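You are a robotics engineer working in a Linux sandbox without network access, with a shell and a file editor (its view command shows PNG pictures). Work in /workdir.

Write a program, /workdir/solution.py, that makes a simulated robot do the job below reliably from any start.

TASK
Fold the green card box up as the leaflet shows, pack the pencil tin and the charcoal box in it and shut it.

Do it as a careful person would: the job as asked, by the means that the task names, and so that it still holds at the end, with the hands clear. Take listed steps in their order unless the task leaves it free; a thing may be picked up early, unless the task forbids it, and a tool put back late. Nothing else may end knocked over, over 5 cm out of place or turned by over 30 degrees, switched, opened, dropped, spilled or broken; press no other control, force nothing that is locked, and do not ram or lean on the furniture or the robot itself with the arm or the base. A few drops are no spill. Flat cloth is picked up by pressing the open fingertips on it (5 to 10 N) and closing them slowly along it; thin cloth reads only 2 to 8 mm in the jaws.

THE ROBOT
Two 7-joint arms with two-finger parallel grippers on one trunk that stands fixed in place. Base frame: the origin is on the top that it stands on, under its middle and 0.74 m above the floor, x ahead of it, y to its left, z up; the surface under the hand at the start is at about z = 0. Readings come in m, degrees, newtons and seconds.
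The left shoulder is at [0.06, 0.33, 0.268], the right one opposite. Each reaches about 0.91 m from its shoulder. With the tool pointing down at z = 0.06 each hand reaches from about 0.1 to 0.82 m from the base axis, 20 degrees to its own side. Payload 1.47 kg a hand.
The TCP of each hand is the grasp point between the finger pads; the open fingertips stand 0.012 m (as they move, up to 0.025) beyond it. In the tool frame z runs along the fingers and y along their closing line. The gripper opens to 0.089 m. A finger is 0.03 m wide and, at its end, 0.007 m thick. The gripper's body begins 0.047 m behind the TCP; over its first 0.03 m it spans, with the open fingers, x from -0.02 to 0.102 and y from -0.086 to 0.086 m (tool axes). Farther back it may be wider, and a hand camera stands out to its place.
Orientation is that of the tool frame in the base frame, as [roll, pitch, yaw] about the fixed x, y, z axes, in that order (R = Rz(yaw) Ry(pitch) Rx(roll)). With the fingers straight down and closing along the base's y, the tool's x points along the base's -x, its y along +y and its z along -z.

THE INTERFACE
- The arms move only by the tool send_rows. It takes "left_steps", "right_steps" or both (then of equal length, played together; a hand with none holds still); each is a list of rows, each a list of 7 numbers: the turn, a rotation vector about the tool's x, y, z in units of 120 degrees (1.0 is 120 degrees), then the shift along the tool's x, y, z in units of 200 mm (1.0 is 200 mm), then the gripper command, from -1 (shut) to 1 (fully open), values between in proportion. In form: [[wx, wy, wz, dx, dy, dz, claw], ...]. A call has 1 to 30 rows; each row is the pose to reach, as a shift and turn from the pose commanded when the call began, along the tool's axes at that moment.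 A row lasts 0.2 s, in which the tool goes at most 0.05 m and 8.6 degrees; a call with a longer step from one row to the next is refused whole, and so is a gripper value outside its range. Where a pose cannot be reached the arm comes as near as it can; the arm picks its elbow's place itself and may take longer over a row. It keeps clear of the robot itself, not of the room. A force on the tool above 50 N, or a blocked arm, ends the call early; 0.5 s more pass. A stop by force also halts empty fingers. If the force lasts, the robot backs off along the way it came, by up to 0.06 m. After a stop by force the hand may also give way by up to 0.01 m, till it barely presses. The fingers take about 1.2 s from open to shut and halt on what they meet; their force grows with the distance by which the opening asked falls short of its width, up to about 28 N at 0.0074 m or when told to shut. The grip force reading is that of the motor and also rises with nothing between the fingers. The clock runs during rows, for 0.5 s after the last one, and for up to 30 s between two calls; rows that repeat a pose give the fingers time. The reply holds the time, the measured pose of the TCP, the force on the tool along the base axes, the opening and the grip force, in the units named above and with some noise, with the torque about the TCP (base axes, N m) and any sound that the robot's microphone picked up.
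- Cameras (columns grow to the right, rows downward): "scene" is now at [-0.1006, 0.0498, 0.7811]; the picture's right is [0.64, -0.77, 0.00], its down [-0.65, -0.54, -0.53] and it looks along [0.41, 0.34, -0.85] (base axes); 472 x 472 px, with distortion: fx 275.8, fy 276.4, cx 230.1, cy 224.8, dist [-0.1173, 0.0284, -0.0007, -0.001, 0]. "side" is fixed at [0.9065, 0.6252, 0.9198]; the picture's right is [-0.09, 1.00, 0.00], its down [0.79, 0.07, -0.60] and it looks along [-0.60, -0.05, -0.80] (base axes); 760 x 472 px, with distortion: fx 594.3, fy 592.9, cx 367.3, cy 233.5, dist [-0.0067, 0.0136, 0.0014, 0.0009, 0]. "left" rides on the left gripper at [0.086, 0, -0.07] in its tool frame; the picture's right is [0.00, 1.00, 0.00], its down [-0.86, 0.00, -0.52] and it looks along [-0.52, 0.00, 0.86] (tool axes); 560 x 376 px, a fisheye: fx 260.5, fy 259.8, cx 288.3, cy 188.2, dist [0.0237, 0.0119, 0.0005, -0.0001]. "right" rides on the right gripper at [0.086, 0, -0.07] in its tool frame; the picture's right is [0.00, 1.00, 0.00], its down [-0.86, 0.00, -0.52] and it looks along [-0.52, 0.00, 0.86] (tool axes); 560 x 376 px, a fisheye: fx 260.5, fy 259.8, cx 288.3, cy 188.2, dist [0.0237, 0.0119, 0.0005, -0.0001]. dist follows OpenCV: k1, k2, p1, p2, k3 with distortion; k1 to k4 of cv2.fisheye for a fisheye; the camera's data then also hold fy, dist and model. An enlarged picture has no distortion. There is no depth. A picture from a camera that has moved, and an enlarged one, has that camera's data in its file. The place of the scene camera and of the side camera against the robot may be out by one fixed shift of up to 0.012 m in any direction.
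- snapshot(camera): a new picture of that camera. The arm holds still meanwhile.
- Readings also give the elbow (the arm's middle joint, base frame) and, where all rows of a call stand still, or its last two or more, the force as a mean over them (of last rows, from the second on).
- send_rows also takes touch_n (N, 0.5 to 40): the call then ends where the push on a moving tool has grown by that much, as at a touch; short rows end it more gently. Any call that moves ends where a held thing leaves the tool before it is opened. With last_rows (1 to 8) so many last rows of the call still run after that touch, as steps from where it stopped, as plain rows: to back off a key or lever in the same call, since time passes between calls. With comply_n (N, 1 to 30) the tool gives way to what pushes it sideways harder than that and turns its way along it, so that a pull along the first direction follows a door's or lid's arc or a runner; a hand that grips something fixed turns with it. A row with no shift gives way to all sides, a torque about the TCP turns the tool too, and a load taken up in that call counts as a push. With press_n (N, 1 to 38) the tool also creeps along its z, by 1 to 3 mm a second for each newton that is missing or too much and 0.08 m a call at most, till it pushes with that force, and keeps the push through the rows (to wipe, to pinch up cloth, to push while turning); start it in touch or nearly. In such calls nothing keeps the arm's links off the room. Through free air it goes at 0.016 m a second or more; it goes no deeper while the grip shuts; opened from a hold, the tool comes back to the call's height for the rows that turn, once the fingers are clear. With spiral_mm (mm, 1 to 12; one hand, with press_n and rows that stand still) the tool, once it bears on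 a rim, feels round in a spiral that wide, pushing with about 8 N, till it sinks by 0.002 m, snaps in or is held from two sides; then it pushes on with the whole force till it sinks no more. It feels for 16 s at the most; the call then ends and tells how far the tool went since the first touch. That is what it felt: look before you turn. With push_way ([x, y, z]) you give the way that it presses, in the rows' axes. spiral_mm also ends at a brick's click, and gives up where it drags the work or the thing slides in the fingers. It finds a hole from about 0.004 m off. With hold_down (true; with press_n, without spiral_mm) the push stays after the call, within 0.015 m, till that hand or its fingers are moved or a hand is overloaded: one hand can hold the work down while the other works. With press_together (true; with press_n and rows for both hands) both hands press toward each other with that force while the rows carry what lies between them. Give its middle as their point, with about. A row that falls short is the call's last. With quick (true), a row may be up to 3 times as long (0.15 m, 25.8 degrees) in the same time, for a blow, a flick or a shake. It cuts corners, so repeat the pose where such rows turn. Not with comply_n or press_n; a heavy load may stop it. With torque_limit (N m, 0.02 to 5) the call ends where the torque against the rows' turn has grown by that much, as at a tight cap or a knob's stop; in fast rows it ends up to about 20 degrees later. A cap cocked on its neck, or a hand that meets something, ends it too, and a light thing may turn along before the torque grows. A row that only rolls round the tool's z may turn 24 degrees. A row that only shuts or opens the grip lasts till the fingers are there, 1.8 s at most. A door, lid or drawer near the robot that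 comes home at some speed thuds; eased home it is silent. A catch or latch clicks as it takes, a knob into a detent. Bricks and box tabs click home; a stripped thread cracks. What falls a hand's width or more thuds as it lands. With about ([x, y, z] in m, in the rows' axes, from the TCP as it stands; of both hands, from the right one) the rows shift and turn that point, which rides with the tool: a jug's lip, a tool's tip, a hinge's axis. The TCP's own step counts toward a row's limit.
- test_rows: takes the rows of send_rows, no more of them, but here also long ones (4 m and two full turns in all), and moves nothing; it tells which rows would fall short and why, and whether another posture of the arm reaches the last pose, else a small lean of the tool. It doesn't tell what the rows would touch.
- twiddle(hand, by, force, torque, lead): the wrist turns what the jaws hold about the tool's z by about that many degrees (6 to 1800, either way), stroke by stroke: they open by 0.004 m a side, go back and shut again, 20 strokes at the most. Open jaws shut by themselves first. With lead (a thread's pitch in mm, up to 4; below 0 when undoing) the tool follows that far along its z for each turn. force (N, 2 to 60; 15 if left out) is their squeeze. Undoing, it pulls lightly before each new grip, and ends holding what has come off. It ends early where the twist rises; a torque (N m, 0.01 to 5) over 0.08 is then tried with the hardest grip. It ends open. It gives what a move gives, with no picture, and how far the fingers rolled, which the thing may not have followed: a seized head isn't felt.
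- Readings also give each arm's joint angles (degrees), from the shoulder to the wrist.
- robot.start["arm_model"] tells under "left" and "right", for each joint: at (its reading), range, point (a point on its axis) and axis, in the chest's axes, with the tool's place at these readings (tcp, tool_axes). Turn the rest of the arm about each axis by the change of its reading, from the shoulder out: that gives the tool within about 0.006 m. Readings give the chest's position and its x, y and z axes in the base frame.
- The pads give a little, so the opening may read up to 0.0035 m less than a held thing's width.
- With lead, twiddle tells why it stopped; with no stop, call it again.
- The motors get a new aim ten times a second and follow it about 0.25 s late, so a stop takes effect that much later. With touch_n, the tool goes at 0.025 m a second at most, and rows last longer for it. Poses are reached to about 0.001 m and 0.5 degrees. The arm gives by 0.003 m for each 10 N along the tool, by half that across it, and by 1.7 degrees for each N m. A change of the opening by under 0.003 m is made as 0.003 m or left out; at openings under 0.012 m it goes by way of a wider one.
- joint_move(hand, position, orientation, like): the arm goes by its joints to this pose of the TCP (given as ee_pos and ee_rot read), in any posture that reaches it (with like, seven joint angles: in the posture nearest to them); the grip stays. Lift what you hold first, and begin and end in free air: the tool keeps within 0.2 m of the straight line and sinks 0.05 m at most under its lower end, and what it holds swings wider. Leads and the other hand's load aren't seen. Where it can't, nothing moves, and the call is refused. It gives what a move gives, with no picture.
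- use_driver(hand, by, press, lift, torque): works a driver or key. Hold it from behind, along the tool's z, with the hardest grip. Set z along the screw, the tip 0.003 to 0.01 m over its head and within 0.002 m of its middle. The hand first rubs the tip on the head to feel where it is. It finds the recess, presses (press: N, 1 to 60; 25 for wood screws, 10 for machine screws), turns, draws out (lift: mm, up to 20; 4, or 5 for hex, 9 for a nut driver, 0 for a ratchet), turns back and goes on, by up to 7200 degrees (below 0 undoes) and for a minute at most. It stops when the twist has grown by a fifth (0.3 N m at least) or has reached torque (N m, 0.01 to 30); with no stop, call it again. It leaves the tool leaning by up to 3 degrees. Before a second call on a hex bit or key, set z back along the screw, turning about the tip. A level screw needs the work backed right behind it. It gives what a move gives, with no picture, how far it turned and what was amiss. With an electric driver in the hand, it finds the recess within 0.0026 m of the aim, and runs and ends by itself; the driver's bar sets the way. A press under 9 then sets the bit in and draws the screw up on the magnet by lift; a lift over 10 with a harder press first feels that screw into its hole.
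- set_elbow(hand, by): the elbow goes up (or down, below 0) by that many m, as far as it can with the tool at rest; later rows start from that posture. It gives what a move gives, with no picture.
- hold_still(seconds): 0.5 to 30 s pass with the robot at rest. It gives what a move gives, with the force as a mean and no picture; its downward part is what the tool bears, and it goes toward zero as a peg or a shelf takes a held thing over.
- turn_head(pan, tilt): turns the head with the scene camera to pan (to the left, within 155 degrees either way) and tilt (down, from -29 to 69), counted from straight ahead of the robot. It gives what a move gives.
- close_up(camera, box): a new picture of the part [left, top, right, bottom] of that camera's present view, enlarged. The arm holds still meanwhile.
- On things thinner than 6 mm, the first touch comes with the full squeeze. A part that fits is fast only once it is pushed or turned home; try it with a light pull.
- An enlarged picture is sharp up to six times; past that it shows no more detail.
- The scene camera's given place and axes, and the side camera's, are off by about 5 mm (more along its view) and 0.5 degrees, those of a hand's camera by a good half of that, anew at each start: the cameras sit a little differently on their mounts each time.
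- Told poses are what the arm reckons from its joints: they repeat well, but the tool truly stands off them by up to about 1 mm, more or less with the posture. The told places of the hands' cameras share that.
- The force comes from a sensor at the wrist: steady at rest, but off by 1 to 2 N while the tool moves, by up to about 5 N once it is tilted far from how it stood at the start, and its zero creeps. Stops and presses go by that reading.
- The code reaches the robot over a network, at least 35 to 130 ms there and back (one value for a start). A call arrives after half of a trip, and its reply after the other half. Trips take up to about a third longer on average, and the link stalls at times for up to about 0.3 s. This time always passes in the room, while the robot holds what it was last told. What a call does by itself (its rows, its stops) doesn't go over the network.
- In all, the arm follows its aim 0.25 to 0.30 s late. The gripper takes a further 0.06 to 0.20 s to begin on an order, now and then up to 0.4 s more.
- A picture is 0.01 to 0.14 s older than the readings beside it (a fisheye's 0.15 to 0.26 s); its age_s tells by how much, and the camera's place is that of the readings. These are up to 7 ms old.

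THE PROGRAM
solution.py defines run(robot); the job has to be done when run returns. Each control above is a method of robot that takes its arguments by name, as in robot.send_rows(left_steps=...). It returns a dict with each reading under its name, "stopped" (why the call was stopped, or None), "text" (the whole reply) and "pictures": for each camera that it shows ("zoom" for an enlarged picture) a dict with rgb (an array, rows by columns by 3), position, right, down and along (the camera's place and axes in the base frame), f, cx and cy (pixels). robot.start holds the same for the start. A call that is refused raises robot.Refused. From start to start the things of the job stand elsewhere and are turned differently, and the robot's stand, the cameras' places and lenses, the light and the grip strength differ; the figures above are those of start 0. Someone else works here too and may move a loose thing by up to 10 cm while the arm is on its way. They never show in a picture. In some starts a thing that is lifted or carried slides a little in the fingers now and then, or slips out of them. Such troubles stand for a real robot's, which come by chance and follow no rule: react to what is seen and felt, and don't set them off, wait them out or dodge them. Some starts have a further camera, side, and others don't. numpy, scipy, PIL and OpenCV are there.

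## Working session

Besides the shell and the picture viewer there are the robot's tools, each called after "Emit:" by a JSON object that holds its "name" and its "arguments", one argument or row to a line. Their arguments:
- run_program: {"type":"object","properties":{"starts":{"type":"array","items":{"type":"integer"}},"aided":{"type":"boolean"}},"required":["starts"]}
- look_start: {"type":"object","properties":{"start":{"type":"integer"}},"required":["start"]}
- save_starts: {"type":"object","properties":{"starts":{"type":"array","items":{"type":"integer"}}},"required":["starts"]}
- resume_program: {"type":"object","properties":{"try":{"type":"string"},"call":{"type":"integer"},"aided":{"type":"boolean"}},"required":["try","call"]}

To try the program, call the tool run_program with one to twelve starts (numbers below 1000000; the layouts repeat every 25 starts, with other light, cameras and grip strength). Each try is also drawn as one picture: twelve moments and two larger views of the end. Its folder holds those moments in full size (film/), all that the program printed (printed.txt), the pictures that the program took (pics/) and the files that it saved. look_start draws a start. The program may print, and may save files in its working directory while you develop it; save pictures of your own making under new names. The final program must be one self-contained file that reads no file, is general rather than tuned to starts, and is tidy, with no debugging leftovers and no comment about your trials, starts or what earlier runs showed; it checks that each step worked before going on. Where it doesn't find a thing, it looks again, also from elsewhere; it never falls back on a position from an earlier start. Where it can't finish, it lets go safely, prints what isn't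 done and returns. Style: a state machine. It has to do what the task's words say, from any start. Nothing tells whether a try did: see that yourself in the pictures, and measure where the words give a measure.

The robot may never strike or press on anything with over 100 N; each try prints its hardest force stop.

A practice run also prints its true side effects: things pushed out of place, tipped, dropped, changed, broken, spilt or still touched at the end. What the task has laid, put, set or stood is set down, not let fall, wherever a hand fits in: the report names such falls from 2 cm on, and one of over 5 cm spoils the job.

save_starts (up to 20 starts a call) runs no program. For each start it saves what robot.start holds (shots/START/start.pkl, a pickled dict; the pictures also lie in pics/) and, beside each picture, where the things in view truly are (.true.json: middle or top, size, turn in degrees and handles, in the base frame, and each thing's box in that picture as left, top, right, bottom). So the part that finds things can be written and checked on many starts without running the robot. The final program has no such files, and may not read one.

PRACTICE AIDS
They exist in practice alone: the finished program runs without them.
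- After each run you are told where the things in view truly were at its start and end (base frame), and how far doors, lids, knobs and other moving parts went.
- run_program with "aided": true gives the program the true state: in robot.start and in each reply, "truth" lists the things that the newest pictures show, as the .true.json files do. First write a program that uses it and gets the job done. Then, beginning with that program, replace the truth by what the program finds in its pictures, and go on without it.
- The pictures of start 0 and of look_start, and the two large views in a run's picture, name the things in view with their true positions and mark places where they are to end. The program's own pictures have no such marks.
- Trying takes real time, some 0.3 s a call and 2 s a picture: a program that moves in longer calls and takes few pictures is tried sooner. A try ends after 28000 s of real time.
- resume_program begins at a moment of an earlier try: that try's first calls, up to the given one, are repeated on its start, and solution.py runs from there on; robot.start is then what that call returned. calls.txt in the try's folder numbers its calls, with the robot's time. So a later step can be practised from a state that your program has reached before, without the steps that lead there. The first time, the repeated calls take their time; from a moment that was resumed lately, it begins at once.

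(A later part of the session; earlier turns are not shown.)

```bash
cd /workdir; ls; wc -l src/*.py; cat build.sh
```

```text
__pycache__
an_coll.py
build.sh
dev.py
exp_coll.py
exp_sides.py
fake.py
fit_coll.py
fit_coll2.py
fit_coll3.py
geo.py
hh.py
kin.py
kin2.py
lg.sh
lib.py
maps.py
mont.py
offl.py
p_test.py
pics
pr.sh
runs
shots
sol.py
solution.py
src
start0
steps.py
stub.py
tab.py
  207 src/10_geometry.py
  143 src/20_room.py
  252 src/30_plan.py
  206 src/40_arms.py
   51 src/50_shot.py
   70 src/55_eyes.py
  363 src/60_skills.py
  173 src/70_job.py
 1465 total
#!/bin/bash
cat /workdir/src/*.py > /workdir/sol.py
```

```bash
cd /workdir; cat src/10_geometry.py src/20_room.py
```

```text
"""Folds the green card box, packs the pencil tin and the charcoal box in it and shuts it.

One hand (FRONT) looks, folds and packs; the other (BACK) holds the card down and works the lid.
The box's frame has its origin under the middle of the box's floor, y toward the lid, z up.
Lengths are in metres, angles in degrees, forces in newtons. Poses are 4 x 4 matrices.
"""
import itertools
import re

import cv2
import numpy as np
from scipy.sparse import coo_matrix
from scipy.sparse.csgraph import dijkstra
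from scipy.spatial import cKDTree
from scipy.spatial.transform import Rotation


class Failed(Exception):
    """A step did not work."""


# ---------------------------------------------------------------------------------- geometry

def sin(angle):
    return np.sin(np.radians(angle))


def cos(angle):
    return np.cos(np.radians(angle))


def wrap(angle):
    return (angle + 180) % 360 - 180


def heading(v):
    return np.degrees(np.arctan2(v[..., 1], v[..., 0]))


def norm(v):
    return np.sqrt(dot(v, v))


def unit(v):
    return v / (norm(v)[..., None] + 1e-12)


def dot(a, b):
    return np.einsum("...i,...i->...", a, b)


def spin(vector):
    """The rotation (or rotations) by a rotation vector."""
    return Rotation.from_rotvec(vector, degrees=True).as_matrix()


def rx(angle):
    return spin([angle, 0, 0])


def ry(angle):
    return spin(np.multiply.outer(angle, [0, 1.0, 0]))


def rz(angle):
    return spin(np.multiply.outer(angle, [0, 0, 1.0]))


def pose(R=np.eye(3), p=(0, 0, 0)):
    M = np.zeros(np.broadcast_shapes(np.shape(R)[:-2], np.shape(p)[:-1]) + (4, 4))
    M[..., :3, :3], M[..., :3, 3], M[..., 3, 3] = R, p, 1
    return M


def shift(x=0.0, y=0.0, z=0.0):
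    return pose(p=(x, y, z))


def flat(place):
    """The pose of a place (x, y, yaw) on the table."""
    place = np.asarray(place, float)
    return pose(rz(place[..., 2]), place * [1, 1, 0])


def place_of(M):
    return np.array([M[0, 3], M[1, 3], heading(M[:3, 0])])


def about(R, point):
    return pose(R, point - R @ np.asarray(point, float))


def apply(M, points):
    """Points (n x 3) carried by a pose, or by each of a stack of poses."""
    return np.asarray(points, float) @ np.swapaxes(M[..., :3, :3], -1, -2) + M[..., None, :3, 3]


def coordinates(M, points):
    """The x, y and z of points (in any shape) carried by a pose."""
    return np.tensordot(M[:3, :3], points, (1, -1)) + M[:3, 3].reshape([3] + [1] * (np.ndim(points) - 1))


def turn_between(A, B):
    return Rotation.from_matrix(A[:3, :3].T @ B[:3, :3]).as_rotvec(degrees=True)


def gap(A, B):
    return norm(A[:3, 3] - B[:3, 3]), norm(turn_between(A, B))


def between(A, B, s):
    return pose(A[:3, :3] @ spin(turn_between(A, B) * s), A[:3, 3] + (B[:3, 3] - A[:3, 3]) * s)


def rim(corners, spacing):
    """Points along a closed polygon, and the direction of its edge at each."""
    points, ways = [], []
    for a, b in zip(corners, np.roll(corners, -1, 0)):
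        n = max(1, round(norm(b - a) / spacing))
        points += [a + (b - a) * (i + 0.5) / n for i in range(n)]
        ways += [unit(b - a)] * n
    return np.array(points), np.array(ways)


def rectangle(length, width, z=0.0):
    return np.array([[sx * length / 2, sy * width / 2, z] for sx, sy in ((1, 1), (-1, 1), (-1, -1), (1, -1))])


# ---------------------------------------------------------------------------------- the things

CARD = 0.003
WALL_TOP = 0.0527
FRONT_WALL_Y = -0.0782
ITEMS = {"pencil tin": (0.128, 0.044, 0.017), "charcoal box": (0.115, 0.038, 0.018)}
PACKED_Y = {"pencil tin": -0.023, "charcoal box": 0.04}
LEAFLET = np.array([[0.21, -0.0965, 0], [0.21, 0.038, 0.265], [-0.21, 0.038, 0.265], [-0.21, -0.0965, 0]])


def card_panels():
    """name: (parent, frame of its crease with x toward the free edge, outline), all as the blank lies flat."""
    def mirrored(half):
        return half + [(-x, y) for x, y in reversed(half)]

    table = {
        "floor": (None, (0, 0, 0), mirrored([(86.5, -81.5), (86.5, 81.5)])),
        "front wall": ("floor", (0, -81.5, -90), mirrored([(88, -130.7), (88, -81.5)])),
        "wall top": ("front wall", (0, -130.7, -90), mirrored([(83, -137.3), (83, -130.7)])),
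        "inner wall": ("wall top", (0, -137.3, -90),
                       mirrored([(31, -184), (31, -187), (64, -187), (64, -184), (80.5, -184), (83, -137.3)])),
        "back wall": ("floor", (0, 81.5, 90), mirrored([(86.5, 81.5), (86.5, 130.9)])),
        "lid": ("back wall", (0, 130.9, 90), mirrored([(82, 130.9), (82, 283.7)])),
        "flap": ("lid", (0, 283.7, 90), mirrored([(77, 283.7), (65, 324)])),
    }
    for side, s in (("right", 1), ("left", -1)):
        for name, parent, (x, y, way), outline in (
                ("side", "floor", (86.5, 20, 0), [(86.5, -78.5), (136, -78.5), (136, 78.5), (86.5, 78.5)]),
                ("front ear", f"{side} side", (112, -78.2, -90),
                 [(90.5, -78.2), (90.5, -137), (123.5, -137), (134, -118), (134, -78.2)]),
                ("back ear", f"{side} side", (112, 78.2, 90),
                 [(134, 78.2), (134, 117.5), (123.5, 135), (90.5, 135), (90.5, 78.2)]),
                ("wing", "lid", (82, 235, 0),
                 [(82, 136), (105, 146), (118, 162), (123.5, 180), (123.5, 260), (110, 275), (82, 277)])):
            table[f"{side} {name}"] = (parent, (s * x, y, 90 + s * (way - 90)), [(s * u, v) for u, v in outline[::s]])
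    return {name: (parent, flat((x / 1000, y / 1000, way)), np.array([(u, v, 0) for u, v in outline]) / 1000)
            for name, (parent, (x, y, way), outline) in table.items()}


PANELS = card_panels()


def panel_poses(angles):
    """Where each panel is in the box's frame when the creases stand at these angles."""
    poses = {None: np.eye(4)}
    for name, (parent, crease, _) in PANELS.items():
        hinge = crease @ shift(z=CARD / 2)
        poses[name] = poses[parent] @ hinge @ pose(ry(-angles.get(name, 0))) @ np.linalg.inv(hinge)
    return poses


def card_points(angles, spacing=0.02):
    """Points on the edges of all panels and across them."""
    poses, out = panel_poses(angles), []
    for name, (_, _, outline) in PANELS.items():
        edge = np.vstack([outline, rim(outline, spacing)[0]])
        out.append(apply(poses[name], np.vstack([edge, (edge + outline.mean(0)) / 2, outline.mean(0)])))
    return np.vstack(out)


# ---------------------------------------------------------------------------------- the hand

def down(camera):
    """Fingers straight down, the hand's camera toward this heading."""
    return rz(camera) @ rx(180)


def leaning(way, tilt, camera=0):
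    """Fingers tilted to point toward the heading way; camera 0 is on top, 180 underneath."""
    return rz(way) @ ry(-tilt) @ down(camera)


def tip(R, point, width=0.0, finger=0, x=0.0):
    """The hand's pose with its fingertips' middle (or the pad's end of finger +1 or -1) at the point."""
    return pose(R, np.asarray(point, float) - R @ tip_offset(width, finger, x))


def tip_offset(width, finger=0, x=0.0):
    return np.array([x, finger * width / 2, np.sqrt(0.055 ** 2 - (width / 2 - 0.0089) ** 2) - 0.0297])


# ---------------------------------------------------------------------------------- arms and room

SHOULDER = {"left": np.array([0.06, 0.33, 0.268]), "right": np.array([0.06, -0.33, 0.268])}
HANDS = ("left", "right")
OTHER = {"left": "right", "right": "left"}
UP = np.array([0.0, 0.0, 1.0])
MAST = [((0, 0, 0.1), (-0.13, 0, 0.75), 0.03), ((-0.06, 0, 0.09), (0.05, 0, 0.11), 0.04), ((0, 0, 0), (0, 0, 0.05), 0.055)]
COLUMN = {hand: (SHOULDER[hand] * [1, 1, 0], SHOULDER[hand], 0.068) for hand in HANDS}
TRAVEL_Z = 0.33

# The right arm: each joint's offset (across, along) from the one before, and balls (link, x, y, z, radius)
# that cover its links. The left arm is its mirror image.
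JOINT_OFFSETS = ((0, 0), (0, 0), (0, 0), (0.0525, 0.293), (-0.0775, 0.3425), (0, 0), (-0.076, 0.2467))
JOINT_LIMITS = np.array([[-160, -110, -100, 0, -80, -60, -160], [160, 112, 100, 190, 80, 150, 160]])
MIRROR = {"right": np.ones(7), "left": np.array([-1, 1, -1, 1, -1, 1, -1])}
LINK_BALLS = np.array([
    (0, 0, 0, 0, 70), (0, 0, 76, 0, 61), (1, 0, 64, 100, 68), (1, 0, 0, 100, 55), (1, 7, 15, 182, 65), (2, 34, 14, 288, 72),
    (3, -34, -33, 50, 60), (3, -82, 6, 121, 56), (4, 10, 6, -158, 42), (4, 0, -25, -80, 38), (4, 6, -45, 9, 36),
    (4, 9, 23, 3, 34), (5, -48, 8, 8, 37), (5, -76, 0, -4, 41), (5, -76, 0, 49, 42)]) / [1, 1000, 1000, 1000, 1000]
UPPER_BALLS, LOWER_BALLS, ARM_BALLS = 4, 9, len(LINK_BALLS)


def hand_balls(width):
    """Balls (x, y, z, radius) in the tool's frame that cover the hand."""
    balls = [(0.086, 0, -0.08, 0.025), (0.055, 0, -0.11, 0.016), (-0.04, 0, -0.1, 0.026)]
    for s in (1, -1):
        balls += [(0, s * 0.015, -0.135, 0.04), (0, s * 0.022, -0.08, 0.034), (0, s * (0.035 + 0.4 * width), -0.052, 0.018),
                  (0, s * (width / 2 + 0.002), -0.02, 0.015), (0, s * width / 2, 0.008, 0.015)]
    return np.array(balls)


def links(hand, joints):
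    """For each link, its x, y and z axes and a point on its joint's axis (the TCP for the last)."""
    (x, y, z), point, frames = np.eye(3), SHOULDER[hand], np.zeros(joints.shape + (4, 3))
    angles = (joints + [0, 0, 0, 0, 0, 0, 180])[..., None]
    for k, (across, along) in enumerate(JOINT_OFFSETS):
        c, s, point = cos(angles[..., k, :]), sin(angles[..., k, :]), point + across * x + along * z
        x, y, z = (c * x - s * z, y, c * z + s * x) if k % 2 else (c * x + s * y, c * y - s * x, z)
        for row, vector in enumerate((x, y, z, point)):
            frames[..., k, row, :] = vector
    return frames


def elbow_up(hand, poses):
    """The joint angles with the whole arm in one upright plane; exact unless the fingers lean out of it."""
    upper, fore, x, z = np.hypot(*JOINT_OFFSETS[3]), np.hypot(*JOINT_OFFSETS[4]), poses[..., :3, 0], poses[..., :3, 2]
    root = poses[..., :3, 3] - JOINT_OFFSETS[6][1] * z - SHOULDER[hand]
    outward = unit(root * [1, 1, 0])
    lean = np.degrees(np.arctan2(dot(z, outward), -z[..., 2]))
    far, high = dot(root, outward) + JOINT_OFFSETS[6][0] * cos(lean), root[..., 2] + JOINT_OFFSETS[6][0] * sin(lean)
    span = np.clip(np.hypot(far, high), 0.06, 0.648)
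    pitch = np.degrees(np.arctan2(far, high) - np.arccos((span ** 2 + upper ** 2 - fore ** 2) / (2 * span * upper))) - 10.16
    bend = np.degrees(np.arccos((span ** 2 - upper ** 2 - fore ** 2) / (2 * fore * upper))) + 22.91
    offset = unit(np.cross(z, np.cross(UP, outward)))
    roll = np.degrees(np.arctan2(dot(np.cross(offset, x), z), dot(offset, x)))
    return np.stack([heading(outward), pitch, 0 * pitch, bend, 0 * pitch, 180 - lean - pitch - bend, roll], -1)


def solve(hand, poses, seed=None):
    """The joint angles for these poses that take the least turning from the seed."""
    seed = elbow_up(hand, poses) if seed is None else seed
    joints, goals = np.array(seed).reshape(-1, 7), np.swapaxes(poses, -1, -2).reshape(-1, 4, 4)[..., :3]
    rows = np.nonzero(joints[:, 3] > 30)[0]
    for _ in range(7):
        frames = links(hand, joints[rows])
        error = np.hstack([goals[rows, 3] - frames[:, 6, 3], 0.125 * np.cross(frames[:, 6, :3], goals[rows, :3]).sum(1)])
        rows, frames, error = (part[norm(error) > 0.001] for part in (rows, frames, error))
        if not len(rows):
            break
        axes = frames[:, range(7), [2, 1, 2, 1, 2, 1, 2]]
        J = np.concatenate([np.cross(axes, frames[:, 6:, 3] - frames[:, :, 3]), 0.25 * axes], -1)
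        step = np.degrees(J @ np.linalg.solve(np.swapaxes(J, 1, 2) @ J + 2e-4 * np.eye(6), error[..., None]))[..., 0]
        joints[rows] += step * np.minimum(1, 25 / norm(step))[:, None]
    return joints.reshape(seed.shape)


def posture(hand, poses, width, joints=None):
    """Centres and radii of the balls of the arm and its hand, and the room left to its limits (below 0: out of reach)."""
    joints = solve(hand, poses) if joints is None else joints
    frames, tool = links(hand, joints), hand_balls(width)
    local = np.c_[LINK_BALLS[:, 1:4] * [1, MIRROR[hand][0], 1], np.ones(ARM_BALLS)]
    centres = (local[:, None] @ frames[..., LINK_BALLS[:, 0].astype(int), :, :])[..., 0, :]
    span, miss = norm(frames[..., 4, 3, :] - SHOULDER[hand]), norm(frames[..., 6, 3, :] - poses[..., :3, 3])
    slack = np.minimum.reduce([0.641 - span, span - 0.135, 0.1 - 20 * miss,
                               0.002 * np.minimum(joints - JOINT_LIMITS[0], JOINT_LIMITS[1] - joints).min(-1)])
    return np.concatenate([centres, apply(poses, tool[:, :3])], -2), np.r_[LINK_BALLS[:, 4], tool[:, 3]], slack


def some(balls, start, stop=None):
    return balls[0][..., start:stop, :], balls[1][start:stop]


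def to_capsule(points, a, b, radius):
    a, way = np.array(a, float), np.subtract(b, a)
    s = np.clip((points - a) @ way / (way @ way), 0, 1)
    return norm(points - a - s[..., None] * way) - radius


def apart(balls, others):
    """The least distance between two sets of balls."""
    (a, ra), (b, rb) = balls[:2], others[:2]
    squares = dot(a, a)[..., :, None] + dot(b, b)[..., None, :] - 2 * a @ np.swapaxes(b, -1, -2)
    return (np.sqrt(abs(squares)) - ra[:, None] - rb).min((-1, -2))


class Room:
    """What is known to be table (a pose on its near edge with y across it, its extent and depth), and the leaflet."""

    def __init__(self, table, ends, depth, leaflet):
        self.table, self.ends, self.depth, self.leaflet = np.linalg.inv(table), ends, depth, leaflet

    def on_table(self, points):
        """How far inside the table's edges the points lie."""
        x, y, _ = coordinates(self.table, points)
        return np.minimum(np.minimum(x - self.ends[0], self.ends[1] - x), np.minimum(y, self.depth - y))

    def to_leaflet(self, points):
        x, y, z = coordinates(np.linalg.inv(self.leaflet), points)
        profile = np.maximum(np.maximum(-0.892 * (y + 0.0965) + 0.452 * z, 0.977 * (y - 0.0965) + 0.215 * z), z - 0.265)
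        beside = abs(x) - 0.21
        return np.where((profile > 0) & (beside > 0), np.hypot(profile, beside), np.maximum(profile, beside))

    def to_furniture(self, points):
        """The distance to the leaflet, or to where a wall may stand behind or beside the table."""
        x, y, _ = coordinates(self.table, points)
        walls = np.minimum(np.minimum(x - self.ends[0], self.ends[1] - x) + 0.2, self.depth - y)
        return np.minimum(walls, self.to_leaflet(points))

    @staticmethod
    def to_robot(points, hands=HANDS):
        """The distance to the mast and to these arms' columns."""
        return np.minimum.reduce([to_capsule(points, *part) for part in MAST + [COLUMN[hand] for hand in hands]])

    def fit(self, hand, poses, width, joints=None):
        """The arm's balls at these poses, and the least room left to its limits, to itself and to the fixed things."""
        *balls, slack = posture(hand, poses, width, joints)
        centres, radii = some(balls, LOWER_BALLS)
        clear = (np.minimum(self.to_furniture(centres), self.to_robot(centres)) - radii).min(-1)
        elbow = (self.to_robot(balls[0][..., UPPER_BALLS:LOWER_BALLS, :], []) - balls[1][UPPER_BALLS:LOWER_BALLS]).min(-1)
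        return *balls, np.minimum.reduce([slack, clear, elbow, apart((centres, radii), some(balls, 0, UPPER_BALLS)) + 0.005])
```

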